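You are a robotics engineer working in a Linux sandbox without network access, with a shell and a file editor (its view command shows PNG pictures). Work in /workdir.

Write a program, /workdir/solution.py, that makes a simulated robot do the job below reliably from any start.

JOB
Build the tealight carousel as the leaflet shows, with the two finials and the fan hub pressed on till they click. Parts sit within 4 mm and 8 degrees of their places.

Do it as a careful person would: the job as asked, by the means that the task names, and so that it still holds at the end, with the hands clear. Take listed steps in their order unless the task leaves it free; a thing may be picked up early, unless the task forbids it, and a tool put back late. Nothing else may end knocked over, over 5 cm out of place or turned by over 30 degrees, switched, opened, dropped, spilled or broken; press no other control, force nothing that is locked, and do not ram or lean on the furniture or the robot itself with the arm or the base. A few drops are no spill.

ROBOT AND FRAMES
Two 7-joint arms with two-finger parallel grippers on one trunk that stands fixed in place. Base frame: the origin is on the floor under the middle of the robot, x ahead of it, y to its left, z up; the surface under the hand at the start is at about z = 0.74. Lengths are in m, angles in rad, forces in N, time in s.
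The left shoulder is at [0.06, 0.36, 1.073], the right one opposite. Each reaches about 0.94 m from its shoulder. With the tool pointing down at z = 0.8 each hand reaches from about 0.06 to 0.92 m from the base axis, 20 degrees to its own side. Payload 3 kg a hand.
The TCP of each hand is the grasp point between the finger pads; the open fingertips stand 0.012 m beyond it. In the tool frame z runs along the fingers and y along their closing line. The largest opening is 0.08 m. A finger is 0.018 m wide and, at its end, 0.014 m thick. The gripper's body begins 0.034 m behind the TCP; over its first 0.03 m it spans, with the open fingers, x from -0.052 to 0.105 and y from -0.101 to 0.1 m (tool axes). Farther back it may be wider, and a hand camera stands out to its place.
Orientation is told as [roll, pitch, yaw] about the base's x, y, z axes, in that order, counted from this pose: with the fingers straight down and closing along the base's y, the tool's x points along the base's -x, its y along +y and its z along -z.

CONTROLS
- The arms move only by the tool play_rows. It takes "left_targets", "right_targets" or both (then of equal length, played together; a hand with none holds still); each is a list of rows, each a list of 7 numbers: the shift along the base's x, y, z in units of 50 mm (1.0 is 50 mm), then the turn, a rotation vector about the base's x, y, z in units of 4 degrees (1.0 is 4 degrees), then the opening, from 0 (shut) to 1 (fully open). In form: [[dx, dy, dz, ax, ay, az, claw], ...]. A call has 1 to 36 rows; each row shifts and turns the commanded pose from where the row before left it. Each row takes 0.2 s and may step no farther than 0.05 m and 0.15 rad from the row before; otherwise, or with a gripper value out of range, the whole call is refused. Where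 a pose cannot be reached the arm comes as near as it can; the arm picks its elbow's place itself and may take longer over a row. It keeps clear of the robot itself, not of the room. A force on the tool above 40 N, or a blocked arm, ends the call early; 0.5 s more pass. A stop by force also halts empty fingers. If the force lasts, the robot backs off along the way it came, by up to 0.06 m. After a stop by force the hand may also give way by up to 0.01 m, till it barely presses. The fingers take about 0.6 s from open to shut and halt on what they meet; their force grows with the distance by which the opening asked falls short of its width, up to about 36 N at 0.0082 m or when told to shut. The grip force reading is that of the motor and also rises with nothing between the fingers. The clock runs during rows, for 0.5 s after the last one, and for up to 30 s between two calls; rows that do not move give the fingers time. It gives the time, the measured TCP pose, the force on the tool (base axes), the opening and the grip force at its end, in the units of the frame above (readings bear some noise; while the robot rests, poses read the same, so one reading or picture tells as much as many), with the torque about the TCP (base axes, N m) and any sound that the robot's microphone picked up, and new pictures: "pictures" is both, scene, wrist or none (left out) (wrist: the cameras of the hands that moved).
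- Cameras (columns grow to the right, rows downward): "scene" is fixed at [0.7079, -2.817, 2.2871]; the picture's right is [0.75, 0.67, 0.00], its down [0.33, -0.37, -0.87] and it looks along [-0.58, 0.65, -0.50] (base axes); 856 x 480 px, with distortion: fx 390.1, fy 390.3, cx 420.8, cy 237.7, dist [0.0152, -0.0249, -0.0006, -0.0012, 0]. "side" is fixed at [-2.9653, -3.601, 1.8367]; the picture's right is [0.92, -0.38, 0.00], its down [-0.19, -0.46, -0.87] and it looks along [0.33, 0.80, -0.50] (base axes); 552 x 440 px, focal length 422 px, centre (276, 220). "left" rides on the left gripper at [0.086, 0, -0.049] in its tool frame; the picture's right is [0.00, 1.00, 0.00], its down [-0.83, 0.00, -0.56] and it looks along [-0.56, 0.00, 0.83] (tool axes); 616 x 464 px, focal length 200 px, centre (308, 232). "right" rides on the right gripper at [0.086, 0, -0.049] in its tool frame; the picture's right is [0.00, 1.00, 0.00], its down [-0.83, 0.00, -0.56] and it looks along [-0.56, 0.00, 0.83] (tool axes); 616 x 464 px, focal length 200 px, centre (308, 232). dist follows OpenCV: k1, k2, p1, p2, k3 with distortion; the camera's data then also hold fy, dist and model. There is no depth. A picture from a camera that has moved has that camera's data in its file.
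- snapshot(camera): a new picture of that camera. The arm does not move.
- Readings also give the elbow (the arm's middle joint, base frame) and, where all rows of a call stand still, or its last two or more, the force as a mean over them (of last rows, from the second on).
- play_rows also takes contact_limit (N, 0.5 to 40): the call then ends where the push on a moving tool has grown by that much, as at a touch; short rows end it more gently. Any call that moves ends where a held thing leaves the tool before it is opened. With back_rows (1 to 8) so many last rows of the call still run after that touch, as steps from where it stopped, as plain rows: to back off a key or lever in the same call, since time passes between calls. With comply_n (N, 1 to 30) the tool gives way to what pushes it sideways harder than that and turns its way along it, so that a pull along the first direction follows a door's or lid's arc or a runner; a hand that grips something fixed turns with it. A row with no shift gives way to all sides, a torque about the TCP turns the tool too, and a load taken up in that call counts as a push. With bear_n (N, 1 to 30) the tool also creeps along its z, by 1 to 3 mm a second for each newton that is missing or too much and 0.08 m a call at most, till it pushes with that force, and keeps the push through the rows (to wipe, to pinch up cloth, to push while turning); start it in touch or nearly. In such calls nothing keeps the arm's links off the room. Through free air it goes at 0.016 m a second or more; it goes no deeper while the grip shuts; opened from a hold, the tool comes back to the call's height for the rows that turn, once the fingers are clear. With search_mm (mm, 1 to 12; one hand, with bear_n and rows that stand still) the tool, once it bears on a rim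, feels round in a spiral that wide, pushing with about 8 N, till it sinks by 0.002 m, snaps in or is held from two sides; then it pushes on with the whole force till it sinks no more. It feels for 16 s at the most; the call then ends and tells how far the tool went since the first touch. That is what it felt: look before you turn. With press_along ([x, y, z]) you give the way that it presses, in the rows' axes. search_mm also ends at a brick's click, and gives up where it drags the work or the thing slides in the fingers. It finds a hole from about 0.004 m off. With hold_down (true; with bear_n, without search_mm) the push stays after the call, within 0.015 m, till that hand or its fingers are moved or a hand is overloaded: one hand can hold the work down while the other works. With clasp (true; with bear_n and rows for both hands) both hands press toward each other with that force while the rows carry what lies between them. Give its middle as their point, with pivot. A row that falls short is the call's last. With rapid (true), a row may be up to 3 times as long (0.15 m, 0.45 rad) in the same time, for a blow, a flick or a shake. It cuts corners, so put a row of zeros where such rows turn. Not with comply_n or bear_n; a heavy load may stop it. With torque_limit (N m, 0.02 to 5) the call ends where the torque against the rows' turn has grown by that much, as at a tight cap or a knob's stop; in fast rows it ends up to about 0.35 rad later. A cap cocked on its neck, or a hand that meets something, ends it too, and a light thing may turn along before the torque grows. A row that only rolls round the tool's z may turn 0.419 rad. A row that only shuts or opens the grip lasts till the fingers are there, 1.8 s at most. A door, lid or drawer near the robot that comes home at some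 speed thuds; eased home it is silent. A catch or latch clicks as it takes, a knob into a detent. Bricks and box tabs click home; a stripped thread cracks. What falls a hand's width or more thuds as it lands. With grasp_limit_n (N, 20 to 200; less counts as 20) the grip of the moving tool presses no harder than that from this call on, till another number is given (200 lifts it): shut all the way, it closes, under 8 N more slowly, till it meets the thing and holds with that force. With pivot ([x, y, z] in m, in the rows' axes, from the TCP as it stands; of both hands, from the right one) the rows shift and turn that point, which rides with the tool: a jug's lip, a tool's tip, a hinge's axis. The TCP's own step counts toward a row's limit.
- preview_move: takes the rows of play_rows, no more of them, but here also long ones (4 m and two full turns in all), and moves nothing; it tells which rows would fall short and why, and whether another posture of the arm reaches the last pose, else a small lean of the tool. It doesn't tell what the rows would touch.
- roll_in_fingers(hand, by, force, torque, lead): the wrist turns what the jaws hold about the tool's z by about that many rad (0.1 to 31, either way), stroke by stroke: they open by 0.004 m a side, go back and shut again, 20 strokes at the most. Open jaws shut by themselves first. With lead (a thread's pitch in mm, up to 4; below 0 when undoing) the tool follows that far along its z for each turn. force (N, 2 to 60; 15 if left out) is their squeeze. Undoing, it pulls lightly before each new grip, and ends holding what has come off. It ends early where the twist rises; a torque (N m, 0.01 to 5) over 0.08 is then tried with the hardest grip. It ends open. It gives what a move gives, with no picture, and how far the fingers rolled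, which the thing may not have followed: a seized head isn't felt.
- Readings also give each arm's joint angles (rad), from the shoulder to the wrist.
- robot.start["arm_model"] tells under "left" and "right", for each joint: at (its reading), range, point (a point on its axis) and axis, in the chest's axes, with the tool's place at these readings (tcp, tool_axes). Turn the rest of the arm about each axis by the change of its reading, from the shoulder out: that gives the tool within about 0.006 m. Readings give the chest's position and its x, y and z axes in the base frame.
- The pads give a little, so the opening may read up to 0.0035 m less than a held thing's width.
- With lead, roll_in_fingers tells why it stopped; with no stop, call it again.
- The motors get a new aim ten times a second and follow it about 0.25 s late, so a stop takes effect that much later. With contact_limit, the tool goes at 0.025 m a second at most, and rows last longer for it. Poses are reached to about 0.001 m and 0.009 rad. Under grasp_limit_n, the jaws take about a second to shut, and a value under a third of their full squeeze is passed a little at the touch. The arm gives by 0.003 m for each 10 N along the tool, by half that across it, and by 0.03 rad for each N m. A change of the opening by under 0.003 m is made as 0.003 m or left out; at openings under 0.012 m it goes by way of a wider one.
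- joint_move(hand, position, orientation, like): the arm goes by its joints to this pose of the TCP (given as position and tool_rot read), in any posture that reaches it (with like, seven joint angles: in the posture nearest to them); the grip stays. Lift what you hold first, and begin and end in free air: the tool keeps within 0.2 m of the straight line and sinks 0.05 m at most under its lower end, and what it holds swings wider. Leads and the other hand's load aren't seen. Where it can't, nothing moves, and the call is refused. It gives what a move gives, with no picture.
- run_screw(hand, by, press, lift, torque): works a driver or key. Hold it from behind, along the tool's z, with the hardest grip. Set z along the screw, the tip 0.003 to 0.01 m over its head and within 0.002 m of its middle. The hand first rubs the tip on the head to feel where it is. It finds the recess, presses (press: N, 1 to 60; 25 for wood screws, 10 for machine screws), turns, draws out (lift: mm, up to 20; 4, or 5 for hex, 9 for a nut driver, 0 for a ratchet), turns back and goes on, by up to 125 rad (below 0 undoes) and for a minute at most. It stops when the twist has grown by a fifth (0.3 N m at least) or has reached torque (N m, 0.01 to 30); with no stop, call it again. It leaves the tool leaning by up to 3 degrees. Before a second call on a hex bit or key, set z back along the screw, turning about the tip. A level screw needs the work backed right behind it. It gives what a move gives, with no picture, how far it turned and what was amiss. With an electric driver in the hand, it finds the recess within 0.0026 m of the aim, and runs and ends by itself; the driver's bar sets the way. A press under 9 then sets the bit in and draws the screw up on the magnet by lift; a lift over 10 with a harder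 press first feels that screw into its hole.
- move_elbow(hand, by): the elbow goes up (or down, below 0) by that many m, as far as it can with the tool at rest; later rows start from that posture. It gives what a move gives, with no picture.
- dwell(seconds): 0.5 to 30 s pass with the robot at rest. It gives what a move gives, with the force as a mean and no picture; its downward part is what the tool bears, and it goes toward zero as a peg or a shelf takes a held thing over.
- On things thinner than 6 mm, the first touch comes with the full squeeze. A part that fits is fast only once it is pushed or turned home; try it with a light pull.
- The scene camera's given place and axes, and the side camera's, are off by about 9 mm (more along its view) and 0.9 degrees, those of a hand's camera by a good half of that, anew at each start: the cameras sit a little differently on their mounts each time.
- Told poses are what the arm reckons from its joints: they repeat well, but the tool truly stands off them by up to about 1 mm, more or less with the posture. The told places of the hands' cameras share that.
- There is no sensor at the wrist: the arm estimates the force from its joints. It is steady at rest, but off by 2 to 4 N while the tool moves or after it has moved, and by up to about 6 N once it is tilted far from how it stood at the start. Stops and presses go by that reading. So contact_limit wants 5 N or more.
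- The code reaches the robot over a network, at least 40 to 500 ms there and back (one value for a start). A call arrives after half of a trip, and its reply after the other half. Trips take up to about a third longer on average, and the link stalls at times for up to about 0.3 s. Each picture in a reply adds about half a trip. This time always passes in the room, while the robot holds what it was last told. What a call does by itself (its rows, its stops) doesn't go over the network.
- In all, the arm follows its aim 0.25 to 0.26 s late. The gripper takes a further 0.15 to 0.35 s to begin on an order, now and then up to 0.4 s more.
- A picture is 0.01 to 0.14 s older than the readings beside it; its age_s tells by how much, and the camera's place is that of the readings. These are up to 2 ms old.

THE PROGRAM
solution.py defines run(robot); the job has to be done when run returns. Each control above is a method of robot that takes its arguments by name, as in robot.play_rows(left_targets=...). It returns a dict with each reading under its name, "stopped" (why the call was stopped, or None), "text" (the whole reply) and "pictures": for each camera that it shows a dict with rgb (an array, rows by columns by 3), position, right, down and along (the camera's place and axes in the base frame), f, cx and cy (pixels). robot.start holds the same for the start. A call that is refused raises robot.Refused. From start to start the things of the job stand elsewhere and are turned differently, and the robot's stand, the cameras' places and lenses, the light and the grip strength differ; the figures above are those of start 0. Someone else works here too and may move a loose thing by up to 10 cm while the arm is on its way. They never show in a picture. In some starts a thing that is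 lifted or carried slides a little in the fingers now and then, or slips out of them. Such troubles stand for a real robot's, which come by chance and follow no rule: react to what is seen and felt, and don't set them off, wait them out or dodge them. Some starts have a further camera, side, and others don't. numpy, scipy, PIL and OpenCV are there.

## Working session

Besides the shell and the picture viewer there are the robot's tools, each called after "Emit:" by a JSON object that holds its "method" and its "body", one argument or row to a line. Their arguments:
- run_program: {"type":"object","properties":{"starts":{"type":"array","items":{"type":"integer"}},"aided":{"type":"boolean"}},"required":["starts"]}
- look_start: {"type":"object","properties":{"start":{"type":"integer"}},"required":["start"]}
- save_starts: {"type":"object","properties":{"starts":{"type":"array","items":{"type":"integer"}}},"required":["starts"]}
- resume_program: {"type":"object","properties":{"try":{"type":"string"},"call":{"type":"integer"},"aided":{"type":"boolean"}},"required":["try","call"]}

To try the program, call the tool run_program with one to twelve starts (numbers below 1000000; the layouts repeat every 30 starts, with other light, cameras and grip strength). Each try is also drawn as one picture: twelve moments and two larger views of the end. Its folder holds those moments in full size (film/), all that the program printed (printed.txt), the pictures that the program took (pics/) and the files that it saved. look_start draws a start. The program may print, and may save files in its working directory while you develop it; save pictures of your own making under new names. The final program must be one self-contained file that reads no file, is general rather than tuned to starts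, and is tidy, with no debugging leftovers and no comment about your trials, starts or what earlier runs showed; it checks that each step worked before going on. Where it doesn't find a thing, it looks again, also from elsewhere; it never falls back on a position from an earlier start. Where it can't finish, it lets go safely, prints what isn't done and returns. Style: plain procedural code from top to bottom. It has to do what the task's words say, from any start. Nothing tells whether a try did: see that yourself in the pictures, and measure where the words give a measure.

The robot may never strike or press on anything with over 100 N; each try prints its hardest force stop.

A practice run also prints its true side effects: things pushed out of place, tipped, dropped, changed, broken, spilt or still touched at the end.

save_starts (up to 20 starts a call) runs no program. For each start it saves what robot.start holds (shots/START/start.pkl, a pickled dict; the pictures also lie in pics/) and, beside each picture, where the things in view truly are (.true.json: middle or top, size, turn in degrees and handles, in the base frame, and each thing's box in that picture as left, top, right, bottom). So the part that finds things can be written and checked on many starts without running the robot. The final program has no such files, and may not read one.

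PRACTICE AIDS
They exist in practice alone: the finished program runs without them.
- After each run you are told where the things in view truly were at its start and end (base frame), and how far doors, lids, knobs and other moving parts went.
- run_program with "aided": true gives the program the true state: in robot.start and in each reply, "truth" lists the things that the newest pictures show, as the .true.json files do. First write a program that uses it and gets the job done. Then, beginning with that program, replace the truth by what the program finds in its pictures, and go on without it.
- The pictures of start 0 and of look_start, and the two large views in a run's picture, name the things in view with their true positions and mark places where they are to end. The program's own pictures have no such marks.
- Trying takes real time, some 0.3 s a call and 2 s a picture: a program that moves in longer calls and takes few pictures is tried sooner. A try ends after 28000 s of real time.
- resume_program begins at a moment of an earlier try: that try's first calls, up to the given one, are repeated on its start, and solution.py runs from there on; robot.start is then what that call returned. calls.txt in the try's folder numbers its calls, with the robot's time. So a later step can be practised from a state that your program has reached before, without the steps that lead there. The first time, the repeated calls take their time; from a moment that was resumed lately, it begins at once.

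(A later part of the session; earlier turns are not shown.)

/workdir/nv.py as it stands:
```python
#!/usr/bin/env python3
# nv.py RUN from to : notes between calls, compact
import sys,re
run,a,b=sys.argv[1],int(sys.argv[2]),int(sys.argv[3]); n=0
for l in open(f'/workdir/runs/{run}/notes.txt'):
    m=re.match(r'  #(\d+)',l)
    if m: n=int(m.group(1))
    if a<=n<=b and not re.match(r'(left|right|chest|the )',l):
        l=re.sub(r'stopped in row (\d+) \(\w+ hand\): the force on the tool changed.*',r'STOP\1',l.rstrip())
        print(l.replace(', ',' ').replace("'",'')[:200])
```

```bash
cd /workdir && cat src/d_motion.py src/e_room.py
```

```text
# ---------------------------------------------------------------- moving

SHOULDERS = {"left": np.array([0.06, 0.36, 1.073]), "right": np.array([0.06, -0.36, 1.073])}
WRIST_MIDDLE = {"left": -45.0, "right": 45.0}
ROW_UNITS = np.array([0.05] * 3 + [4.0] * 3)
ARMS = {hand: dict(mount=np.zeros(6), white=np.full(3, 0.6), opening=0.08, held=None) for hand in HANDS}
STATE = dict(robot=None, reply=None, hand=None, aim=None, table=0.74, things=[])


def tool_now(hand):
    return tool_of(STATE["reply"], hand)


def aim_of(hand):
    """The commanded pose; that of a hand that has been idle is where it stands."""
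    return STATE["aim"] if STATE["hand"] == hand else tool_now(hand)


def coordinates(hand, tool):
    """x, y, z, yaw, pitch and roll of a tool pose, the yaw counted as the wrist's last joint would turn."""
    roll, pitch, yaw = Rotation.from_matrix((tool @ FINGERS_DOWN)[:3, :3]).as_euler("xyz", degrees=True)
    middle = heading(tool[:3, 3] - SHOULDERS[hand]) + WRIST_MIDDLE[hand]
    return np.r_[tool[:3, 3], middle + wrapped(yaw - middle), pitch, roll]


def between(hand, start, end, stride, turn=8.0):
    """Tool poses from start to end, at most so far apart and turned so far against each other."""
    start, end = coordinates(hand, start), coordinates(hand, end)
    count = np.ceil(max(norm((end - start)[:3]) / stride, np.abs(end - start)[3:].sum() / turn, 1))
    return [frame(each[:3], *each[3:]) @ FINGERS_DOWN for each in np.linspace(start, end, int(count) + 1)[1:]]


def rows_along(hand, poses):
    claw = float(np.clip(ARMS[hand]["opening"] / 0.08, 0, 1))
    return [(step_between(start, end) / ROW_UNITS).tolist() + [claw]
            for start, end in zip([aim_of(hand)] + poses, poses)]


def play(hand, poses, pictures="none", **options):
    """Moves the tool through the poses, one a row unless they lie too far apart. Gives the last reply."""
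    while True:
        poses = [each for start, end in zip([aim_of(hand)] + poses, poses)
                 for each in between(hand, start, end, 0.048, 8.4)]
        part, poses = poses[:36], poses[36:]
        reply = STATE["robot"].play_rows(**{hand + "_targets": rows_along(hand, part)}, **options,
                                         pictures="none" if poses else pictures)
        aim, tool = part[-1], tool_of(reply, hand)
        if reply["stopped"]:
            line = np.vstack([np.linspace(start[:3, 3], end[:3, 3], 20)
                              for start, end in zip([aim_of(hand)] + part, part)])
            nearest = np.argmin(norm(line - tool[:3, 3], axis=1))
            aim = shifted(part[nearest // 20], line[nearest] - part[nearest // 20][:3, 3])
        error = step_between(aim, tool)
        aim = nudged(aim, error * (1 if norm(error[:3]) > 1.3 * MM or norm(error[3:]) > 0.7 else 0.3))
        STATE.update(reply=reply, hand=hand, aim=aim)
        if not poses or reply["stopped"] or norm(step_between(part[-1], tool)[:3]) > 0.01:
            return reply


def move(hand, *goals, stride=0.04, still=0, **options):
    """Moves the tool in straight lines through the goals."""
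    poses = [aim_of(hand)]
    for goal in goals:
        poses += between(hand, poses[-1], goal, stride)
    return play(hand, poses[1:] + poses[-1:] * still, **options)


def grip(hand, opening):
    """Sets the fingers' opening and gives the one they reach."""
    ARMS[hand]["opening"] = opening
    return play(hand, [aim_of(hand)] * 2)[hand + "_width"]


def view_here(hand):
    """Lets the hand come to rest and takes a view."""
    reply = play(hand, [aim_of(hand)] * 2, pictures="wrist")
    return make_view(reply, reply["pictures"][hand], hand, ARMS[hand]["mount"], ARMS[hand]["white"])


# ---------------------------------------------------------------- keeping clear

FAR = 0.03
UPPER_ARM, FOREARM = 0.327, 0.393
FOLDED, STRETCHED, BENT_BACK = 0.19, 0.71, -10
PARKED = {hand: frame([0.33, side * 0.55, 1.05]) @ FINGERS_DOWN for hand, side in zip(HANDS, (1, -1))}
PALM = [block((-23, 23), (-102, 102), (-33, -50)), block((-33, 33), (-102, 102), (-50, -100)),
        block((-53, 0), (-17, 17), (-39, -76)), block((68, 106), (-15, 15), (-33, -70)),
        np.vstack([block((70, 90), (-7, 7), [-60]), block((20, 45), (-7, 7), [-115])]),
        turned((46, -100), (60, -170), (60, -280))]


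def solid(pieces):
    """Convex pieces as their face planes and as points along their edges, for measuring gaps."""
    hulls = [ConvexHull(corners) for corners in pieces]
    points = np.vstack(pieces + [
        np.linspace(hull.points[hull.simplices], hull.points[np.roll(hull.simplices, 1, axis=1)], 40).reshape(-1, 3)
        for hull in hulls])
    points = points[np.unique(np.round(points / 0.004), axis=0, return_index=True)[1]]
    return dict(points=points, planes=[np.unique(hull.equations.round(6), axis=0) for hull in hulls],
                low=points.min(axis=0) - FAR, high=points.max(axis=0) + FAR, radius=norm(points, axis=1).max())


@lru_cache(maxsize=None)
def solid_of(kind, pegs=True):
    return solid(PALM if kind == "palm" else [corners for colour, corners in PARTS[kind]["pieces"] if colour or pegs])


@lru_cache(maxsize=None)
def fingers(opening):
    return solid(finger_pieces(opening))


def distance_to(shape, points):
    points = points[((points > shape["low"]) & (points < shape["high"])).all(axis=1)]
    if not len(points):
        return FAR
    return min((points @ planes[:, :3].T + planes[:, 3]).max(axis=1).min() for planes in shape["planes"])


def gap(shape, pose, things):
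    """The least distance, up to FAR, from a solid at a pose to the table and the things."""
    least = min(FAR, apply(pose, shape["points"])[:, 2].min() - STATE["table"])
    for thing in things:
        other = solid_of(thing["kind"])
        relative = inv(thing["pose"]) @ pose
        if norm(relative[:3, 3]) < shape["radius"] + other["radius"] + FAR:
            least = min(least, distance_to(other, apply(relative, shape["points"])),
                        distance_to(shape, apply(inv(relative), other["points"])))
    return least


def others(*things):
    return [each for each in STATE["things"] if not any(each is thing for thing in things)]


def hand_gap(hand, tool):
    """The least distance from the hand and what it holds to anything else."""
    held = ARMS[hand]["held"]
    shapes = [(solid_of("palm"), tool), (fingers(held["width"] if held else round(ARMS[hand]["opening"], 3)), tool)]
    if held:
        shapes.append((solid_of(held["kind"]), tool @ held["hold"]))
    return min(gap(shape, pose, others(held)) for shape, pose in shapes)


def stretch(hand, tool):
    """The distance from the shoulder to the wrist, and how far the hand bends in from the line of the forearm."""
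    axis = tool[..., :3, 2]
    arm = tool[..., :3, 3] - 0.207 * axis - SHOULDERS[hand]
    along, across = (arm * axis).sum(axis=-1), norm(np.cross(arm, axis), axis=-1) - 0.088
    length = np.hypot(along, across)
    forearm = np.arccos(np.clip((length ** 2 + FOREARM ** 2 - UPPER_ARM ** 2) / (2 * length * FOREARM), -1, 1))
    return length, np.degrees(np.arctan2(across, along) - forearm) - 12


def twist(hand, tool):
    """How far the wrist's last joint is from the middle of its range."""
    return abs(wrapped(heading(-tool[..., 0]) - heading(tool[..., :3, 3] - SHOULDERS[hand]) - WRIST_MIDDLE[hand]))


def within_reach(hand, tool):
    """The pose shifted level, if need be, till the arm is neither stretched nor folded and its wrist not bent back."""
    outward = toward(heading(tool[:3, 3] - 0.207 * tool[:3, 2] - SHOULDERS[hand]))
    for _ in range(8):
        length, bend = stretch(hand, tool)
        tool = shifted(tool, outward * (np.clip(length, FOLDED, STRETCHED) - length + 0.004 * max(BENT_BACK - bend, 0)))
    return tool


def way(hand, start, goal, height):
    """Tool poses that lead up to a height, across and down to the goal."""
    up, over = (raised(pose, max(height - pose[2, 3], 0)) for pose in (start, goal))
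    poses = between(hand, start, up, 0.02) + [up] + between(hand, up, over, 0.035) + [over]
    return [within_reach(hand, pose) for pose in poses + between(hand, over, goal, 0.02)[:-1]] + [goal]


def feasible(hand, poses):
    """Asks the robot whether the arm can follow these poses."""
    some = [poses[k] for k in np.unique(np.linspace(0, len(poses) - 1, 30).round().astype(int))]
    try:
        reply = STATE["robot"].preview_move(**{hand + "_targets": rows_along(hand, some)})
    except STATE["robot"].Refused:
        return False
    return not any("fall short" in key for key in reply)


def lowest_way(hand, goal):
    """The lowest way to the goal that keeps clear of everything."""
    start = aim_of(hand)
    for height in np.arange(max(start[2, 3], goal[2, 3]), 1.17, 0.015):
        across = between(hand, *(raised(pose, height - pose[2, 3]) for pose in (start, goal)), 0.02)
        if all(hand_gap(hand, within_reach(hand, pose)) > 0.014 for pose in across):
            return way(hand, start, goal, height)
    return way(hand, start, goal, 1.17)


def raise_elbow(hand):
    """Brings the elbow back over the arm if it has swung aside."""
    aside = toward(heading(tool_now(hand)[:3, 3] - SHOULDERS[hand]) + 90)
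    if abs((STATE["reply"][hand + "_elbow"] - SHOULDERS[hand]) @ aside) > 0.1:
        STATE["reply"] = STATE["robot"].move_elbow(hand=hand, by=0.2)
        STATE.update(hand=hand, aim=tool_now(hand))


def unfold(hand):
    """Takes an arm that has turned over in itself high above the table and into its usual posture. Tells if it did."""
    joints, tool = STATE["reply"][hand + "_joint angles"], aim_of(hand)
    if max(abs(joints[2]), abs(joints[4])) < 1.2:
        return False
    bearing = heading(tool[:3, 3] - SHOULDERS[hand])
    home = SHOULDERS[hand] + 0.42 * toward(bearing) + 0.03 * UP
    for ahead in (0.0, 0.05, 0.1, 0.15):
        poses = between(hand, tool, shifted(tool, ahead * toward(bearing) + (home[2] - tool[2, 3]) * UP), 0.02)
        if feasible(hand, poses):
            play(hand, poses)
            break
    say("unfold", hand, "at call", len(LOG) + OFFSET[0], np.round(joints, 2))  #DEV
    try:
        STATE["reply"] = STATE["robot"].joint_move(
            hand=hand, position=home.tolist(), orientation=[0, 0, np.radians(bearing)],
            like=[-np.radians(bearing), -0.2, 0, 2.3, 0, 1.0, 0])
    except STATE["robot"].Refused:
        return False
    STATE.update(hand=hand, aim=tool_now(hand))
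    return True


def go(hand, goal):
    """Takes the hand to the goal by the lowest clear way. Tells if it got there."""
    for attempt in range(2):
        poses = lowest_way(hand, goal)
        if feasible(hand, poses):
            stopped = play(hand, poses)["stopped"]
            if stopped or norm(step_between(tool_now(hand), goal)[:3]) < 0.005:
                return not stopped
        if attempt or not unfold(hand):
            return False


def park(hand):
    if apart(tool_now(hand), PARKED[hand]) > 0.05:
        if not go(hand, PARKED[hand]):
            play(hand, lowest_way(hand, PARKED[hand]))
        raise_elbow(hand)


def make_room(hand):
    park(HANDS[1 - HANDS.index(hand)])


def travel(hand, goal):
    """Takes the hand to the goal, with the other one out of its way. Tells if it got there."""
    make_room(hand)
    return go(hand, goal)


def look_from(hand, tool):
    """A view from this tool pose, or from as near above it as is safe; no view where the arm can't get there."""
    make_room(hand)
    for lift in np.arange(0, 0.2, 0.01):
        goal = within_reach(hand, raised(tool, lift))
        if hand_gap(hand, goal) > 0.018:
            return [view_here(hand)] if twist(hand, goal) < 160 and go(hand, goal) else []
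    return []


def camera_at(place, yaw, lean=0.0, roll=0.0):
    """The tool pose that has the hand's camera at this place."""
    return frame(place, yaw, -lean, roll) @ FINGERS_DOWN @ frame(-CAMERA_PLACE)
```

```bash
cd /workdir && ./nv.py 049_start153 596 700 | cut -c1-220 | head -150
```

```text
  #596 p r 2  t=1121.9 [0.4244 -0.2099 0.9162] [0.1 0.2 -71.1] F [-0.2 0.1 0.0] w 0.08 0.0    PIC0
  #598 p r 16  t=1126.2 [0.4083 -0.2397 0.9164] [0.3 0.2 19.0] F [-1.2 -0.2 1.8] w 0.08 0.0
  #599 p r 2  t=1127.4 [0.4084 -0.2397 0.9164] [0.3 0.2 19.0] F [-1.1 -0.3 1.8] w 0.08 0.1    PIC1
  #601 p r 16  t=1131.7 [0.4402 -0.2561 0.9158] [-0.1 0.1 109.0] F [-1.9 -0.1 2.3] w 0.08 0.2
  #602 p r 2  t=1132.8 [0.4401 -0.2561 0.9158] [-0.1 0.1 109.0] F [-1.8 -0.1 2.3] w 0.08 0.0    PIC2
  #604 p r 16  t=1137.1 [0.4543 -0.2241 0.9153] [-0.1 -0.1 -161.1] F [-1.3 2.0 0.4] w 0.08 0.0
  #605 p r 2  t=1138.2 [0.4543 -0.2241 0.9154] [-0.1 -0.1 -161.2] F [-1.3 2.0 0.4] w 0.08 0.1    PIC3
  cand finial False [-180.1142 -252.5253 -7.9364] 0 score 0.90 good 0.61 low 2.0 True
  cand finial False [-180.0642 -252.6127 -8.2683] 0 score 0.87 good 0.59 low 1.6 True
  cand finial False [-180.0891 -252.6855 -8.6843] 0 score 0.87 good 0.59 low 1.2 True
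  cand finial False [-180.2374 -252.5577 -8.1092] 0 score 0.87 good 0.62 low 1.8 True
  cand finial False [-104.6979 -74.3652 135.9847] 0 score 0.45 good 0.31 low 145.9 False
  cand finial False [-180.0566 -252.6038 -8.3458] 0 score 0.88 good 0.59 low 1.5 True
  cand finial False [-179.9993 -252.5005 -8.1983] 0 score 0.87 good 0.61 low 1.7 True
  cand finial False [-107.7225 -83.9047 135.0812] 0 score 0.44 good 0.55 low 145.0 False
  cand finial False [-180.0815 -252.8067 -6.9642] 0 score 0.75 good 0.65 low 2.9 True
  cand finial False [-105.3134 -84.2951 137.2811] 0 score 0.39 good 0.30 low 147.2 False
  cand finial False [-179.6828 -252.6649 -6.1187] 0 score 0.60 good 0.61 low 3.8 True
  cand finial False [-180.6498 -253.0625 -6.6053] 0 score 0.63 good 0.60 low 3.3 True
  cand finial False [-104.3397 -91.1576 146.9783] 0 score 0.36 good 0.24 low 156.9 False
  cand finial False [-180.2471 -252.8619 -6.2952] 0 score 0.57 good 0.65 low 3.6 True
  cand finial True [-177.3995 -251.8105 -12.0522] 90 score 0.81 good 0.87 low 0.7 True
searched [0.4319 -0.2328 0.7507] 4 {hub: 1 finial: 2 tree: 3 turntable: 1 pillar: 2 beam: 1 vane: 6 tealight: 4}
CHECKPOINT 605 finial real 13
choose finial roll 0 4.88 left [0.43 -0.233 0.757 14.843 14.793 0.0] [0.607 0.108 0.875 -88.785 -75.0 -0.0] tilt 0
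  #607 p r 35  t=1149.7 [0.3285 -0.5495 1.0492] [-0.5 -0.2 0.1] F [-1.3 -0.3 0.1] w 0.08 0.1
  #611 p l 36  t=1158.9 [0.506 -0.1929 0.8358] [0.1 14.4 14.6] F [2.1 -0.3 2.8] w 0.0274 0.1
  #612 p l 2  t=1160.0 [0.5041 -0.1931 0.7981] [-0.3 14.8 14.9] F [1.8 -0.4 0.9] w 0.0274 0.1
  #613 p l 2  t=1161.2 [0.5041 -0.193 0.798] [-0.3 14.8 15.0] F [1.9 -0.3 0.7] w 0.0274 0.1    PIC4
  #615 p l 7  t=1163.6 [0.43 -0.2336 0.7977] [0.0 15.1 15.1] F [1.9 -1.2 -0.3] w 0.0274 0.0
  #616 p l 2  t=1164.7 [0.4301 -0.2335 0.7976] [0.0 15.1 15.1] F [1.8 -1.2 -0.2] w 0.0274 0.0    PIC5
locate finial 2 0.84 [0.5 -0.2 1.5 -1.1 6.4 -1.7] [0.4224 -0.2354 0.7495] tilt 96.2
   shown 87 0.84
   shown 34 0.85
  #618 p l 6  t=1167.1 [0.4302 -0.2333 0.7876] [0.5 21.1 13.3] F [1.8 -1.2 0.7] w 0.0274 0.1
  #619 p l 6 {contact_limit: 7} t=1169.0 [0.4308 -0.2328 0.7575] [0.5 21.1 13.4] F [1.4 -1.6 2.1] w 0.0274 0.1
  #620 p l 2  t=1170.6 [0.4306 -0.233 0.7577] [0.5 21.0 13.3] F [1.6 -1.4 2.2] w 0.0145 29.0
  #621 p l 5  t=1172.3 [0.4305 -0.2336 0.7736] [0.5 21.1 13.3] F [1.7 -1.9 -0.2] w 0.0145 29.2
  #623 p l 36  t=1180.7 [0.6458 0.1319 0.9457] [0.0 -74.9 -88.6] F [1.5 -2.4 1.4] w 0.0145 29.4
  #624 p l 1  t=1181.6 [0.6458 0.1321 0.9311] [-0.1 -74.9 -88.5] F [2.0 -2.4 2.5] w 0.0145 28.6
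  #625 p l 2  t=1182.8 [0.6457 0.1319 0.9309] [-0.2 -74.8 -88.4] F [2.1 -2.6 2.6] w 0.0145 29.2    PIC6
  #627 p l 6  t=1185.1 [0.6074 0.1076 0.9128] [0.5 -75.0 -89.4] F [2.0 -0.3 1.6] w 0.0145 29.2
  #628 p l 2  t=1186.2 [0.6073 0.1077 0.913] [0.4 -75.0 -89.4] F [2.0 -0.3 1.5] w 0.0145 28.6    PIC7
inspect finial 0.82 [1.7 -0.1 -0.8 0.0 8.2 -0.0]
pin 0.37 [-0.199 -0.4351 0.0]
   shown 141 0.53
  #630 p l 7  t=1188.8 [0.6079 0.1083 0.8902] [1.1 -83.0 -90.0] F [2.4 -0.7 1.7] w 0.0145 29.5
  #631 p l 2  t=1190.0 [0.6078 0.1081 0.89] [1.0 -83.0 -89.9] F [2.2 -0.5 1.6] w 0.0145 29.0    PIC8
inspect finial 0.52 [-1.6 -0.3 -2.6 0.0 15.0 -0.0]
pin 0.35 [-0.2719 -0.6566 0.0]
   shown 243 0.32
locate beam 3 0.5 [0.5 0.5 -0.1 0.0 0.0 -0.0] [0.6098 0.0198 0.855] tilt 0.0
   shown 252 0.5
  #632 p l 36  t=1192.9 [0.6073 0.1095 0.8881] [25.7 -82.8 -62.4] F [2.1 0.6 -1.0] w 0.0145 29.1  {left hand out of reach approached as far as the arm can: row 7 (row 7: joint 3 5 at its end (1 is at 
  #633 p l 36  t=1193.8 [0.6089 0.1102 0.889] [25.9 -82.9 -62.7] F [1.5 -0.1 -0.6] w 0.0145 29.0  {left hand out of reach approached as far as the arm can: row 1 (row 1: joint 3 5 at its end (1 is at 
  #634 p l 36  t=1194.7 [0.6093 0.1126 0.8902] [25.9 -82.9 -62.7] F [1.0 -0.4 -1.0] w 0.0145 28.8  {left hand out of reach approached as far as the arm can: row 1 (row 1: joint 3 5 at its end (1 is at
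  #635 p l 36  t=1195.7 [0.6094 0.113 0.8898] [24.6 -82.6 -61.1] F [1.4 0.0 0.0] w 0.0145 28.9  {left hand out of reach approached as far as the arm can: row 1 (row 1: joint 3 5 at its end (1 is at th
  #636 p l 36  t=1196.6 [0.6108 0.115 0.8909] [24.6 -82.6 -61.0] F [0.6 -0.6 0.4] w 0.0145 28.8  {left hand out of reach approached as far as the arm can: row 1 (row 1: joint 3 5 at its end (1 is at t
over [3.0 7.8 19.5 15.1 4.3 52.3]
  #637 p l 18 {bear_n: 10 press_along: [0 0 -1]} t=1200.9 [0.6114 0.1142 0.8853] [24.7 -83.2 -61.4] F [0.4 -0.1 9.7] w 0.0145 29.1
inserted finial [3.6189 7.006 13.9361]
  #638 p l 10 {bear_n: 10 press_along: [0 0 -1] search_mm: 3} t=1217.9 [0.6114 0.1113 0.8852] [25.0 -82.9 -63.2] F [2.5 2.0 8.9] w 0.0145 28.8  {left hand out of reach approached as far as the arm can
felt [3.6189 4.106 13.8361]
  #639 p l 6  t=1219.8 [0.6103 0.1118 0.9046] [22.8 -82.4 -59.9] F [1.2 0.0 0.3] w 0.0145 29.0
  #641 p l 36  t=1228.4 [0.6209 0.0514 1.0313] [9.9 -35.2 -147.7] F [-0.2 -1.9 0.0] w 0.0145 28.8
  #642 p l 21  t=1233.3 [0.6301 0.006 0.9259] [-0.1 0.0 148.1] F [0.7 -1.5 1.8] w 0.0145 28.7
  #643 p l 2  t=1234.4 [0.6299 0.0057 0.9259] [-0.1 0.0 148.1] F [0.7 -1.5 1.6] w 0.0145 29.0    PIC9
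  #645 p l 16  t=1238.8 [0.6217 0.0393 0.9255] [-0.1 0.0 -122.2] F [1.0 -1.6 -0.8] w 0.0145 28.6
  #646 p l 2  t=1239.9 [0.6216 0.0393 0.9255] [-0.1 -0.1 -121.7] F [0.6 -1.6 -1.2] w 0.0145 28.9    PIC10
  #648 p l 16  t=1244.2 [0.5888 0.0321 0.9258] [-0.2 -0.1 -32.1] F [0.7 -0.5 1.0] w 0.0145 29.1
  #649 p l 2  t=1245.3 [0.5888 0.0322 0.9257] [-0.2 0.0 -32.1] F [0.7 -0.5 1.1] w 0.0145 29.0    PIC11
  #651 p l 16  t=1249.7 [0.5969 -0.0015 0.9258] [0.0 -0.1 57.9] F [0.8 0.1 0.0] w 0.0145 28.4
  #652 p l 2  t=1250.8 [0.5969 -0.0015 0.9258] [0.0 -0.1 58.4] F [0.7 0.3 -0.1] w 0.0145 29.3    PIC12
   shown 426 0.65
  preview left hand would fall short: row 16 17 18 19 20 21 22 23 24 25 26 27 28 29 30 (row 16: joint 7 at its end (1 is at the shoulder); short by 0.012 m and 0.192 rad; another posture of the arm re
  #655 p l 9  t=1255.0 [0.5963 -0.0008 1.103] [0.0 -0.1 58.4] F [-0.9 1.0 0.3] w 0.0145 28.8
SAY unfold left at call 655 [-1.51 -1.17 1.73 1.73 1.19 1.36 0.99]
  #656 j l 0 {hand: left position: [0.4084227165578923 0.12547577825218426 1.103] orientation: [0 0 np.float64(-0.5924449955178583)] like: [np.float64(0.5924449955178583) -0.2 0 2.3 0 1.0 0]} t=1259.4
  preview left hand would fall short: row 30 (row 30: joint 2 5 at its end (1 is at the shoulder); short by 0.028 m and 0.017 rad; another posture of the arm reaches the last pose)
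  #659 p l 36  t=1268.5 [0.5474 0.1121 1.1031] [124.4 -56.8 53.1] F [3.0 -4.1 -0.9] w 0.0145 29.2
  #660 p l 26  t=1274.4 [0.6093 0.1067 0.9091] [-179.7 -82.1 90.9] F [1.7 -3.7 3.1] w 0.0145 29.2
  #661 p l 2  t=1275.5 [0.6093 0.1065 0.9094] [-179.8 -82.1 91.0] F [1.7 -3.6 2.9] w 0.0145 28.8    PIC13
inspect finial 0.82 [7.2 0.3 -4.7 -0.0 27.8 0.0]
pin 0.0 [-1.0886 -1.3167 0.0]
   shown 154 0.18
locate beam 1 0.32 [0.4 0.9 -0.9 0.0 0.0 -0.0] [0.6097 0.0202 0.8541] tilt 0.0
   shown 150 0.31
  preview left hand would fall short: row 15 16 17 18 19 20 21 22 23 24 25 26 27 28 29 30 (row 15: joint 2 5 at its end (1 is at the shoulder); short by 0.005 m and 0.122 rad; another posture of the a
  #664 p l 10  t=1279.9 [0.6086 0.1062 1.1028] [180.0 -81.6 91.2] F [1.5 -3.1 0.4] w 0.0145 28.7
SAY unfold left at call 664 [1.31 1.73 -1.23 2.1 -2.85 2.41 -1.72]
  refused joint_move it found no way there; nothing moved
  preview left hand would fall short: row 15 16 17 18 19 20 21 22 23 24 25 26 27 28 29 30 (row 15: joint 2 5 at its end (1 is at the shoulder); short by 0.002 m and 0.087 rad; another posture of the a
  #667 p l 1  t=1282.0 [0.6085 0.1061 1.103] [179.8 -81.7 91.4] F [1.5 -2.7 0.8] w 0.0145 29.1
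SAY unfold left at call 667 [1.36 1.61 -1.55 2.23 -2.87 2.4 -1.4]
  refused joint_move it found no way there; nothing moved
  preview left hand would fall short: row 12 13 14 15 16 17 18 19 20 21 22 23 24 25 26 27 28 29 30 (row 12: joint 2 5 at its end (1 is at the shoulder); short by 0.009 m and 0.052 rad; another posture
  #670 p l 1  t=1283.8 [0.6085 0.1061 1.103] [179.8 -81.7 91.4] F [1.6 -2.6 0.8] w 0.0145 29.0
SAY unfold left at call 670 [1.36 1.62 -1.55 2.23 -2.87 2.4 -1.4]
  refused joint_move it found no way there; nothing moved
  preview left hand would fall short: row 14 15 16 17 18 19 20 21 22 23 24 25 26 27 28 29 30 (row 14: joint 2 6 at its end (1 is at the shoulder); short by 0.734 m and 0.209 rad; another posture of th
  #673 p l 1  t=1285.6 [0.6085 0.1061 1.103] [179.8 -81.7 91.4] F [1.5 -2.6 0.8] w 0.0145 29.4
SAY unfold left at call 673 [1.36 1.62 -1.55 2.23 -2.87 2.4 -1.4]
  refused joint_move it found no way there; nothing moved
  #675 p l 11  t=1289.1 [0.6463 0.1616 1.0262] [179.8 -54.2 91.2] F [1.7 -3.0 1.9] w 0.0145 28.7
  #676 p l 2  t=1290.2 [0.6463 0.1619 1.0258] [179.9 -54.2 91.1] F [1.7 -3.1 1.7] w 0.0145 28.5    PIC14
  #678 p l 11  t=1293.0 [0.6078 0.1077 1.003] [178.7 -53.3 92.5] F [2.3 -3.6 5.1] w 0.0145 29.1 stopped in row 9 (left hand): the force on the tool passed its limit at 44 N (the readings are from afte
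  #680 p l 36  t=1301.8 [0.6182 0.0603 1.0473] [94.3 -28.3 -50.4] F [3.0 2.8 -1.5] w 0.0145 28.8  {the left forearm leant on something up to 8 N: }
  #681 p l 36  t=1309.7 [0.6279 0.013 1.0477] [10.3 -3.2 166.3] F [-0.5 -0.9 1.2] w 0.0145 28.9
  #682 p l 12  t=1312.8 [0.6287 0.0064 0.9254] [0.1 0.2 148.0] F [0.2 -1.0 0.8] w 0.0145 28.8
  #683 p l 2  t=1314.0 [0.6287 0.0066 0.9255] [0.1 0.1 148.0] F [0.3 -0.9 0.6] w 0.0145 29.2    PIC15
  #685 p l 16  t=1318.4 [0.6217 0.0398 0.9255] [0.1 0.1 -122.2] F [0.0 -0.5 1.3] w 0.0145 28.7
  #686 p l 2  t=1319.5 [0.6217 0.0398 0.9255] [0.1 0.1 -121.7] F [-0.2 -0.7 1.0] w 0.0145 29.1    PIC16
  #688 p l 16  t=1323.8 [0.5899 0.0315 0.9257] [0.0 -0.1 -31.8] F [1.1 -0.8 0.6] w 0.0145 29.6
  #689 p l 2  t=1324.9 [0.5898 0.0314 0.9257] [0.0 -0.1 -31.8] F [1.2 -1.0 0.6] w 0.0145 28.6    PIC17
  #691 p l 16  t=1329.3 [0.5967 -0.0006 0.9255] [-0.1 0.1 57.9] F [1.3 1.9 0.4] w 0.0145 29.3
  #692 p l 2  t=1330.4 [0.5966 -0.0006 0.9255] [-0.1 0.1 57.8] F [1.4 1.9 0.3] w 0.0145 29.4    PIC18
   shown 425 0.04
locate base 4 0.03 [-0.5 -0.4 0.2 0.0 0.0 -0.0] [0.6088 0.0189 0.7603] tilt 0.0
   shown 426 0.03
support base 0.59 [-125.9268 -68.4154 0.0 0.0 0.0 -0.258]
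  #694 p l 20  t=1335.8 [0.4321 -0.2331 0.7874] [0.6 -29.8 13.0] F [0.3 0.9 1.6] w 0.0145 29.1
  #695 p l 2  t=1336.9 [0.4318 -0.2332 0.7876] [0.6 -29.8 12.9] F [0.0 0.4 1.7] w 0.0145 28.6    PIC19
inspect finial 0.97 [6.3 -0.1 1.0 0.1 20.9 0.0]
  #696 p l 6 {contact_limit: 6} t=1339.6 [0.4324 -0.2332 0.7648] [0.5 -29.8 13.0] F [-0.5 0.1 2.0] w 0.0145 29.0
  #697 p l 2  t=1340.9 [0.4315 -0.2329 0.7635] [0.6 -29.8 12.9] F [-1.0 0.8 -0.2] w 0.0265 0.1
  #698 p l 6  t=1342.8 [0.4321 -0.2329 0.7989] [0.5 -29.8 13.0] F [-0.4 -0.3 -0.7] w 0.0265 0.1
SAY setback finial at call 698
  #700 p l 36  t=1351.2 [0.3348 0.5151 1.0495] [-0.7 -1.3 0.3] F [1.0 -0.4 0.9] w 0.0265 0.0
```

```bash
cd /workdir && ls runs | sed 's/_start.*//' | sort | uniq -c | tail -30 | tr '\n' ' '; python3 - <<'E'
import glob,re,collections
rows=collections.defaultdict(list)
for f in sorted(glob.glob('runs/0[23][0-9]_start*/notes.txt')):
    for l in open(f):
        if l.startswith('choose') and '[' in l:
            k=l.split()[1]
            a=re.findall(r'\[([^\]]*)\]',l)
            try:
                p=[float(x) for x in a[0].replace(',',' ').split()]; q=[float(x) for x in a[1].replace(',',' ').split()]
            except Exception as e: continue
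            m=max(abs(p[4]),abs(q[4]))
            if m>56: rows[k].append((f.split('/')[1],round(p[4]),round(q[4]),l.split()[-1]))
for k,v in rows.items():
    print(k,len(v)); print(v[:60])
E
```

```text
     12 020       1 021       1 022       1 023       1 024      12 025       1 026       1 027       1 028       1 029       1 030       1 031       1 032       1 033       1 034       1 035       1 036       1 037      12 038      12 039      12 040       1 041       1 042       1 043       1 044       1 045       1 046       1 047       1 048       1 049 pillar 5
[('039_start145', 30, -60, '0'), ('039_start148', -13, 75, '0'), ('039_start153', 30, -60, '0'), ('039_start166', -20, 70, '0'), ('039_start166', 25, -65, '0')]
finial 1
[('039_start153', 27, -75, '0')]
```

```bash
cd /workdir && cat src/a_geometry.py src/b_parts.py src/e_things.py; cat t38.py; cat t17.py
```

```text
"""Builds the tealight carousel in the leaflet's order with the two hand cameras.

Poses are 4 x 4 matrices in the base frame, lengths are in metres and angles in
degrees. The shapes of the parts and of the hand are written in millimetres.
"""
from functools import lru_cache
from itertools import product
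from operator import itemgetter

import cv2
import numpy as np
from numpy.linalg import inv, norm
from scipy.optimize import least_squares
from scipy.spatial import ConvexHull
from scipy.spatial.distance import cdist
from scipy.spatial.transform import Rotation

MM = 0.001
HANDS = ("left", "right")
UP = np.array([0.0, 0.0, 1.0])


# ---------------------------------------------------------------- geometry

def frame(position=(0, 0, 0), yaw=0.0, pitch=0.0, roll=0.0):
    pose = np.eye(4)
    pose[:3, :3] = Rotation.from_euler("xyz", [roll, pitch, yaw], degrees=True).as_matrix()
    pose[:3, 3] = position
    return pose


def apply(pose, points):
    return np.asarray(points, float) @ pose[:3, :3].T + pose[:3, 3]


def shifted(pose, by):
    result = pose.copy()
    result[..., :3, 3] += by
    return result


def raised(pose, by):
    return shifted(pose, by * UP)


def nudged(pose, step):
    """The pose shifted by step[:3] and turned about its own origin by the rotation vector step[3:]."""
    result = pose.copy()
    result[:3, :3] = Rotation.from_rotvec(step[3:], degrees=True).as_matrix() @ pose[:3, :3]
    result[:3, 3] += step[:3]
    return result


def step_between(start, end):
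    turn = Rotation.from_matrix(end[:3, :3] @ start[:3, :3].T).as_rotvec(degrees=True)
    return np.r_[end[:3, 3] - start[:3, 3], turn]


def heading(vector):
    return np.degrees(np.arctan2(vector[..., 1], vector[..., 0]))


def toward(angle):
    return np.array([np.cos(np.radians(angle)), np.sin(np.radians(angle)), 0.0])


def wrapped(angle, period=360.0):
    return (angle + period / 2) % period - period / 2


def tilt(pose):
    return np.degrees(np.arccos(np.clip(pose[..., 2, 2], -1, 1)))


def apart(a, b):
    """Horizontal distance between two poses."""
    return norm(a[:2, 3] - b[:2, 3])


def ring(radius, z):
    angle = np.linspace(0, 2 * np.pi, int(24 + radius), endpoint=False)
    return MM * np.c_[radius * np.cos(angle), radius * np.sin(angle), np.full(len(angle), z)]


def turned(*profile):
    """Corners of a convex turned piece, given as (radius, height) pairs."""
    return np.vstack([ring(radius, z) for radius, z in profile])


def block(xs, ys, zs):
    return MM * np.array([[x, y, z] for x in xs for y in ys for z in zs], float)


def border(half_x, half_y, z):
    """Points round a rectangle."""
    steps = np.linspace(-0.9, 0.9, 7)
    return np.vstack([block(half_x * steps, (-half_y, half_y), [z]), block((-half_x, half_x), half_y * steps, [z])])


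# ---------------------------------------------------------------- the parts

# Colours after white balance: log red/green, log blue/green, tolerance, least and most brightness.
COLOURS = {
    "brown": (0.43, -0.43, 0.15, 0, 9), "pine": (0.16, -0.33, 0.12, 0, 9), "beech": (0.25, -0.44, 0.15, 0, 9),
    "red": (1.05, -0.08, 0.45, 0, 9), "green": (-0.62, -0.55, 0.29, 0, 9), "blue": (-0.35, 0.55, 0.37, 0, 9),
    "brass": (0.28, -0.90, 0.42, 0, 9), "wax": (0.055, -0.135, 0.07, 0.35, 9), "metal": (0.0, 0.0, 0.12, 0, 9),
    "paper": (0.035, -0.075, 0.08, 0.55, 9), "grey": (0.0, -0.02, 0.08, 0.15, 0.85),
}
PILLAR_SPOTS = [frame([x * MM, 0, 0]) for x in (-80, 80)]
TEALIGHT_SPOTS = [frame(MM * (75 * toward(angle) - 7 * UP)) for angle in (50, 130, 230, 310)]
TREE_SPOTS = [frame(MM * (31 * toward(angle) + 14.5 * UP)) for angle in (30, 150, 270)]
VANE_SPOTS = [frame(MM * (21 * toward(angle) + 25.5 * UP), angle) for angle in range(0, 360, 60)]
BLADE = np.vstack([block([x], (-y, y), (-1.1, 1.1)) for x, y in ((25, 5), (47, 16), (85, 21), (93, 15), (96, 0.1))])
BLADE_SPOT = frame([0, 0, 6 * MM], roll=25)
SHEET = frame(pitch=-60)

# Each thing: its convex pieces with their colours (None: mostly hidden, as a peg in its hole), the outlines of its
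# holes, and after how many degrees round its upright axis it looks the same (0: always). Flat things also give points
# just inside and outside their face. A finial is so nearly round that it fits fairly well in any attitude, so it gives
# the one tilt at which it lies and needs more support to be sure.
PARTS = {
    "base": dict(
        pieces=[("brown", turned((100, -20), (100, -1.5), (98.5, 0)))], period=180,
        holes=[ring(3.0, -1)] + [apply(spot, ring(5.0, -1)) for spot in PILLAR_SPOTS],
        inside=np.vstack([ring(90, 0)[::4], ring(45, 0)[::8]]), outside=ring(112, -10)[::5]),
    "tray": dict(
        pieces=[("grey", block((-150, 150), (-130, 130), (-18, 0)))], period=180, holes=[],
        inside=border(142, 122, 0), outside=border(162, 142, -9)),
    "rack": dict(
        pieces=[("grey", block((-150, 150), (-130, 130), (-18, 0))), (None, block((-140, 140), (1, 17), (0, 16)))],
        period=360, holes=[], inside=border(142, 122, 0), outside=border(162, 142, -9)),
    "leaflet": dict(
        pieces=[("paper", apply(SHEET, block((5, 305), (-211, 211), (-2, 0)))),
                (None, np.vstack([block((8, 205), (-211, 211), [0]), block([160], (-211, 211), [255])]))],
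        period=360, holes=[],
        inside=apply(SHEET, np.vstack([block([12], range(-200, 201, 25), [0]),
                                       block(range(30, 300, 30), (-204, 204), [0])])),
        outside=np.vstack([block([-8], range(-200, 201, 25), [0]),
                           apply(SHEET, block(range(20, 150, 20), (-222, 222), [0]))])),
    "tealight": dict(
        pieces=[("metal", turned((18.9, 0), (18.9, 15)))], period=0, holes=[],
        faces=[("wax", ring(18.7, 15), 1), ("metal", ring(18.4, 0), -1)], shows="wax", facing=1, spot=ring(4, 0)[::7],
        inside=np.vstack([ring(16, 15)[::3], ring(8, 15)[::8]]), outside=ring(23, 15)[::4]),
    "turntable": dict(
        pieces=[("pine", turned((46.5, 3), (47.6, 4), (47.6, 13.5), (46.5, 14.5))),
                ("brass", turned((2.7, 14.5), (2.7, 131), (1.9, 132))),
                (None, turned((2.7, -14), (2.7, 3)))],
        holes=[apply(spot, ring(3.5, -1)) for spot in TREE_SPOTS], period=120, peg="brass"),
    "tree": dict(
        pieces=[("green", turned((11.6, 8.7), (11.6, 16.3), (9, 23))),
                ("green", turned((9.5, 23), (9.5, 27), (5.8, 34))),
                ("green", turned((6.6, 34), (0.3, 47.5))),
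                ("beech", turned((7.3, 0), (7.3, 8.7))), (None, turned((3.4, -8), (3.4, 0)))],
        holes=[], period=0, peg="beech"),
    "pillar": dict(
        pieces=[("beech", turned((7.4, 19), (8.6, 35), (8.6, 62), (7.8, 74))),
                ("beech", turned((8.7, 0), (8.7, 9.3), (7, 13))),
                ("beech", turned((7, 13), (8.9, 16.5), (7.4, 20))),
                ("beech", turned((7.8, 74), (8.9, 79.5), (7, 83))),
                ("beech", turned((7, 83), (8.8, 87), (8.8, 95))),
                ("beech", turned((3.9, 95), (3.9, 114), (3.1, 115))),
                (None, turned((4.8, -14), (4.8, 0)))],
        holes=[], period=0, peg="beech"),
    "beam": dict(
        pieces=[("brown", np.vstack([block((-93, 93), (-11.9, 11.9), (1.4, 10.6)),
                                     block((-91.6, 91.6), (-10.5, 10.5), (0, 12))]))],
        holes=[ring(3.5, 10.3)] + [apply(spot, ring(4.4, 10.3)) for spot in PILLAR_SPOTS], period=180),
    "finial": dict(
        pieces=[("blue", turned((7.5, 0), (7.5, 9.6))),
                ("blue", turned((6.4, 9.6), (6.4, 14.3), (4.3, 18.4), (0.3, 21.9)))],
        holes=[], period=0, lies=90, sure=0.78),
    "hub": dict(
        pieces=[("red", turned((28.3, 10), (29.1, 10.8), (29.1, 24.7), (28.3, 25.5))),
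                ("red", turned((11, 0), (11.8, 0.8), (11.8, 10)))],
        holes=[apply(spot, block((-4.7, 4.7), (-3.1, 3.1), [-0.6])) for spot in VANE_SPOTS], period=60),
    "vane": dict(
        pieces=[("pine", apply(BLADE_SPOT, BLADE)),
                ("pine", block((-6.1, 35), (-5, 5), (0, 11.7))),
                (None, block((-4.5, 4.5), (-2.8, 2.8), (-10.3, 0)))],
        holes=[], period=360, peg="pine",
        inside=np.vstack([block(range(-3, 50, 8), [0], [6]),
                          apply(BLADE_SPOT, block((52, 70, 88), (-13, 0, 13), [0]))]),
        outside=np.vstack([block((-2, 10, 22), (-15, 15), [6]), block((-15, 104), (-6, 0, 6), [6])])),
}
# A tealight that lies on its face is as grey as the table and shows only by the edge of its bottom.
UNDERSIDE = dict(PARTS["tealight"], shows="edge", facing=-1, spot=ring(18.9, 0)[::3], inside=ring(18.9, 0)[::2],
                 outside=np.vstack([ring(12, 0), ring(27, 0)])[::4])


def bare(part):
    """The part with its peg in sight."""
    return dict(part, pieces=[(colour or part["peg"], corners) for colour, corners in part["pieces"]])


# ---------------------------------------------------------------- keeping track

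# The leaflet's steps after the base: each part, what it goes on, and where.
STEPS = {
    "tealight": ("base", TEALIGHT_SPOTS), "turntable": ("base", [frame()]), "tree": ("turntable", TREE_SPOTS),
    "pillar": ("base", PILLAR_SPOTS), "beam": ("base", [frame(95 * MM * UP)]),
    "finial": ("beam", [raised(spot, 12 * MM) for spot in PILLAR_SPOTS]), "hub": ("turntable", [frame(124 * MM * UP)]),
    "vane": ("hub", VANE_SPOTS),
}
# How far a part may lean in its hole or on its pin.
SWAYS = {"vane": 6, "pillar": 2.5, "turntable": 2.5, "hub": 2.5}


def known(kind):
    return [thing for thing in STATE["things"] if thing["kind"] == kind]


def alike(kind, pose):
    """All poses in which a part looks as it does in this one."""
    if not PARTS[kind]["period"] and tilt(pose) > 7:
        return [frame(pose[:3, 3], heading(pose[:3, 2]), tilt(pose)) @ frame(yaw=yaw) for yaw in np.arange(0, 360, 7.5)]
    return [pose @ frame(yaw=yaw) for yaw in range(0, 360, PARTS[kind]["period"] or 15)]


def free_places(kind):
    """Where a part of this kind is still wanted."""
    host_kind, spots = STEPS[kind]
    return [dict(cost=0, pose=pose, host=host) for host in known(host_kind) for spot in spots
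            if (host["host"] or host_kind == "base")
            and not any(thing["host"] and apart(thing["pose"], host["pose"] @ spot) < 0.01 for thing in known(kind))
            for pose in alike(kind, host["pose"] @ spot)]


def place_of(kind, pose, above):
    """The free place in which a part with this pose sits, or up to so much above it; None if there is none."""
    for place in free_places(kind):
        step = step_between(place["pose"], pose)
        spin = step[5] if PARTS[kind]["period"] >= 180 else 0
        if norm(step[:2]) < 0.005 and -0.003 < step[2] < above and tilt(pose) < 8 and abs(spin) < 8:
            return place
    return None


def plausible(kind, pose):
    """Whether a part in this pose rests on something and passes through nothing but its own holes."""
    middle, tumbled = middle_of(dict(kind=kind, pose=pose)), tilt(pose) > 7
    if any(norm(middle_of(other) - middle) < 0.012 for other in known(kind)):
        return False
    if place_of(kind, pose, 0.025):
        return True
    if kind == "tealight" and not resting(apply(pose, solid_of(kind)["points"])[:, 2].min()):
        return False
    room = gap(solid_of(kind, tumbled), pose, others(*known("leaflet")))
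    sunk = 0.008 if kind == "tealight" else 0.005
    return -sunk < room and (room < 0.005 or not tumbled and (room < 0.012 or not known("rack")))


def carry_along(thing, pose):
    """Notes a thing's new pose, and so that of all that sits on it."""
    for other in STATE["things"]:
        if other["host"] is thing:
            carry_along(other, pose @ inv(thing["pose"]) @ other["pose"])
    thing["pose"] = pose


def unhidden(views, thing, *spared):
    """The views with all that may stand in front of the thing masked out, but for the spared things."""
    level, result = middle_of(thing)[2] + 0.002, []
    for view in views:
        held = ARMS[view["hand"]]["held"]
        if held:
            held["pose"] = view["tool"] @ held["hold"]
        result.append(masked(view, [corners for other in others(thing, *spared) if other["kind"] != "leaflet"
                                    for corners in corners_of(other) if corners[:, 2].max() > level]))
    return result


def without(views, kinds):
    """The views with all known things of these kinds masked out."""
    hidden = [corners for thing in STATE["things"] if thing["kind"] in kinds for corners in corners_of(thing)]
    return [masked(view, hidden) for view in views]


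def as_seen(thing):
    """The thing's part without the holes that are filled."""
    part = PARTS[thing["kind"]]
    filled = [other["pose"][:2, 3] for other in STATE["things"] if other["host"] is thing
              or thing["kind"] == "beam" and other["host"]]
    holes = [hole for hole in part["holes"]
             if all(norm(apply(thing["pose"], hole.mean(axis=0))[:2] - each) > 0.009 for each in filled)]
    return dict(part, holes=holes, period=part["period"] if len(holes) == len(part["holes"]) else 30)


def may_be_at(views, part, pose, least):
    """Whether the views show a part at this pose, or too little of the place to tell."""
    edges = [find_edges(view, part, pose, 2) for view in views]
    note("   shown", sum(len(rows) for rows in edges), round(support(views, pose, edges), 2))  #DEV
    return sum(len(rows) for rows in edges) < 25 or support(views, pose, edges) > least


def remeasure(thing, views):
    """The thing's pose as the views show it near where it was."""
    kind, pose, part = thing["kind"], thing["pose"], as_seen(thing)
    tumbled = tilt(pose) > 7 and not thing["host"]
    sway = 6 if tumbled or kind == "beam" and not thing["host"] else SWAYS.get(kind, 0)
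    spin = 6 if tumbled or part["holes"] or part["period"] >= 180 else 0
    start = pose if sway > 3 else frame(pose[:3, 3], heading(pose[:3, 0]))
    if kind == "turntable" and not tumbled:
        start = lean_onto_spindle(views, pose)
    starts = along_axis(PARTS[kind], start) if kind in KIT and not thing["host"] else [start]
    pose, good = best_fit(views, bare(part) if tumbled else part, starts, [4, 4, 3 if tumbled else 1, sway, sway, spin])
    note("locate", thing["kind"], len(views), round(good, 2), (step_between(thing["pose"], pose) / [MM, MM, MM, 1, 1, 1]).round(1), pose[:3, 3], "tilt %.1f" % tilt(pose))  #DEV
    record("locate", thing, views, pose, good)  #DEV
    return pose


def locate(thing, views):
    """Measures a thing anew from close by. Tells if it is there, in the last view too."""
    part, views = as_seen(thing), unhidden(views, thing)
    pose = remeasure(thing, views)
    there = may_be_at(views, part, pose, 0.33) and may_be_at(views[-1:], part, pose, 0.2)
    if there:
        carry_along(thing, pose)
    return there


def in_place(thing, views):
    """Whether the views agree with where a thing is thought to be."""
    part, views = as_seen(thing), unhidden(views, thing)
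    if may_be_at(views, part, thing["pose"], 0.5):
        return True
    pose = remeasure(thing, views)
    moved = norm(middle_of(dict(thing, pose=pose)) - middle_of(thing))
    sway = 0.012 if thing["kind"] == "vane" else 0.006
    return moved < sway and tilt(inv(pose) @ thing["pose"]) < 12 and may_be_at(views, part, pose, 0.4)


# replan offline at a checkpoint: t38.py RUN:call:kind
from rv import *
import dev,sys,time,pickle
def note(*a):
    if 'choose' in a[0]: print('   %.0fs'%(time.time()-t),*[x.round(2).tolist() if isinstance(x,np.ndarray) else x for x in a[1:]],flush=True)
dev.note=note
for spec in sys.argv[1:]:
    run,call,kind=spec.split(':'); st=pickle.load(open(f'runs/{run}/state.pkl','rb'))
    call=min(st['checks'],key=lambda c:abs(c-int(call)))
    arms,state=pickle.loads(st['checks'][call]); ARMS.update(arms); STATE.update(state)
    th=max((x for x in known(kind) if not x['host']),key=lambda x:tilt(x['pose'])); t=time.time()
    print(run,call,(middle_of(th)/MM).round(),round(tilt(th['pose'])),round(heading(th['pose'][:3,2])),'base',known('base')[0]['pose'][:2,3].round(3))
    for k,tg in enumerate(destinations(th)):
        c=choose(th,alike(kind,th['pose']),tg,0)
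        if c: print('   stage',k,'grasp at',(c[2][:3,3]/MM).round(),c[3]['host'] and c[3]['host']['kind']); break
from dev import *
for run in sys.argv[1:]:
    STATE['things']=pickle.load(open(f'{run}/things2.pkl','rb')); STATE['table']=known('base')[0]['pose'][2,3]-.02; STATE['hand']='left'
    for t in known('tealight'):
        if tilt(t['pose'])>10:
            t0=time.time(); print(run[5:],'tilt',round(tilt(t['pose'])),'face',round(heading(t['pose'][:3,2])),t['pose'][:3,3])
            c=choose(t,free_places('tealight')); t1=time.time()
            sp=spare_places(t); c=choose(t,sp)
            print('   ',len(sp),'%.0fs %.0fs'%(t1-t0,time.time()-t1),c and round(tilt(c[3]['pose'])))
```

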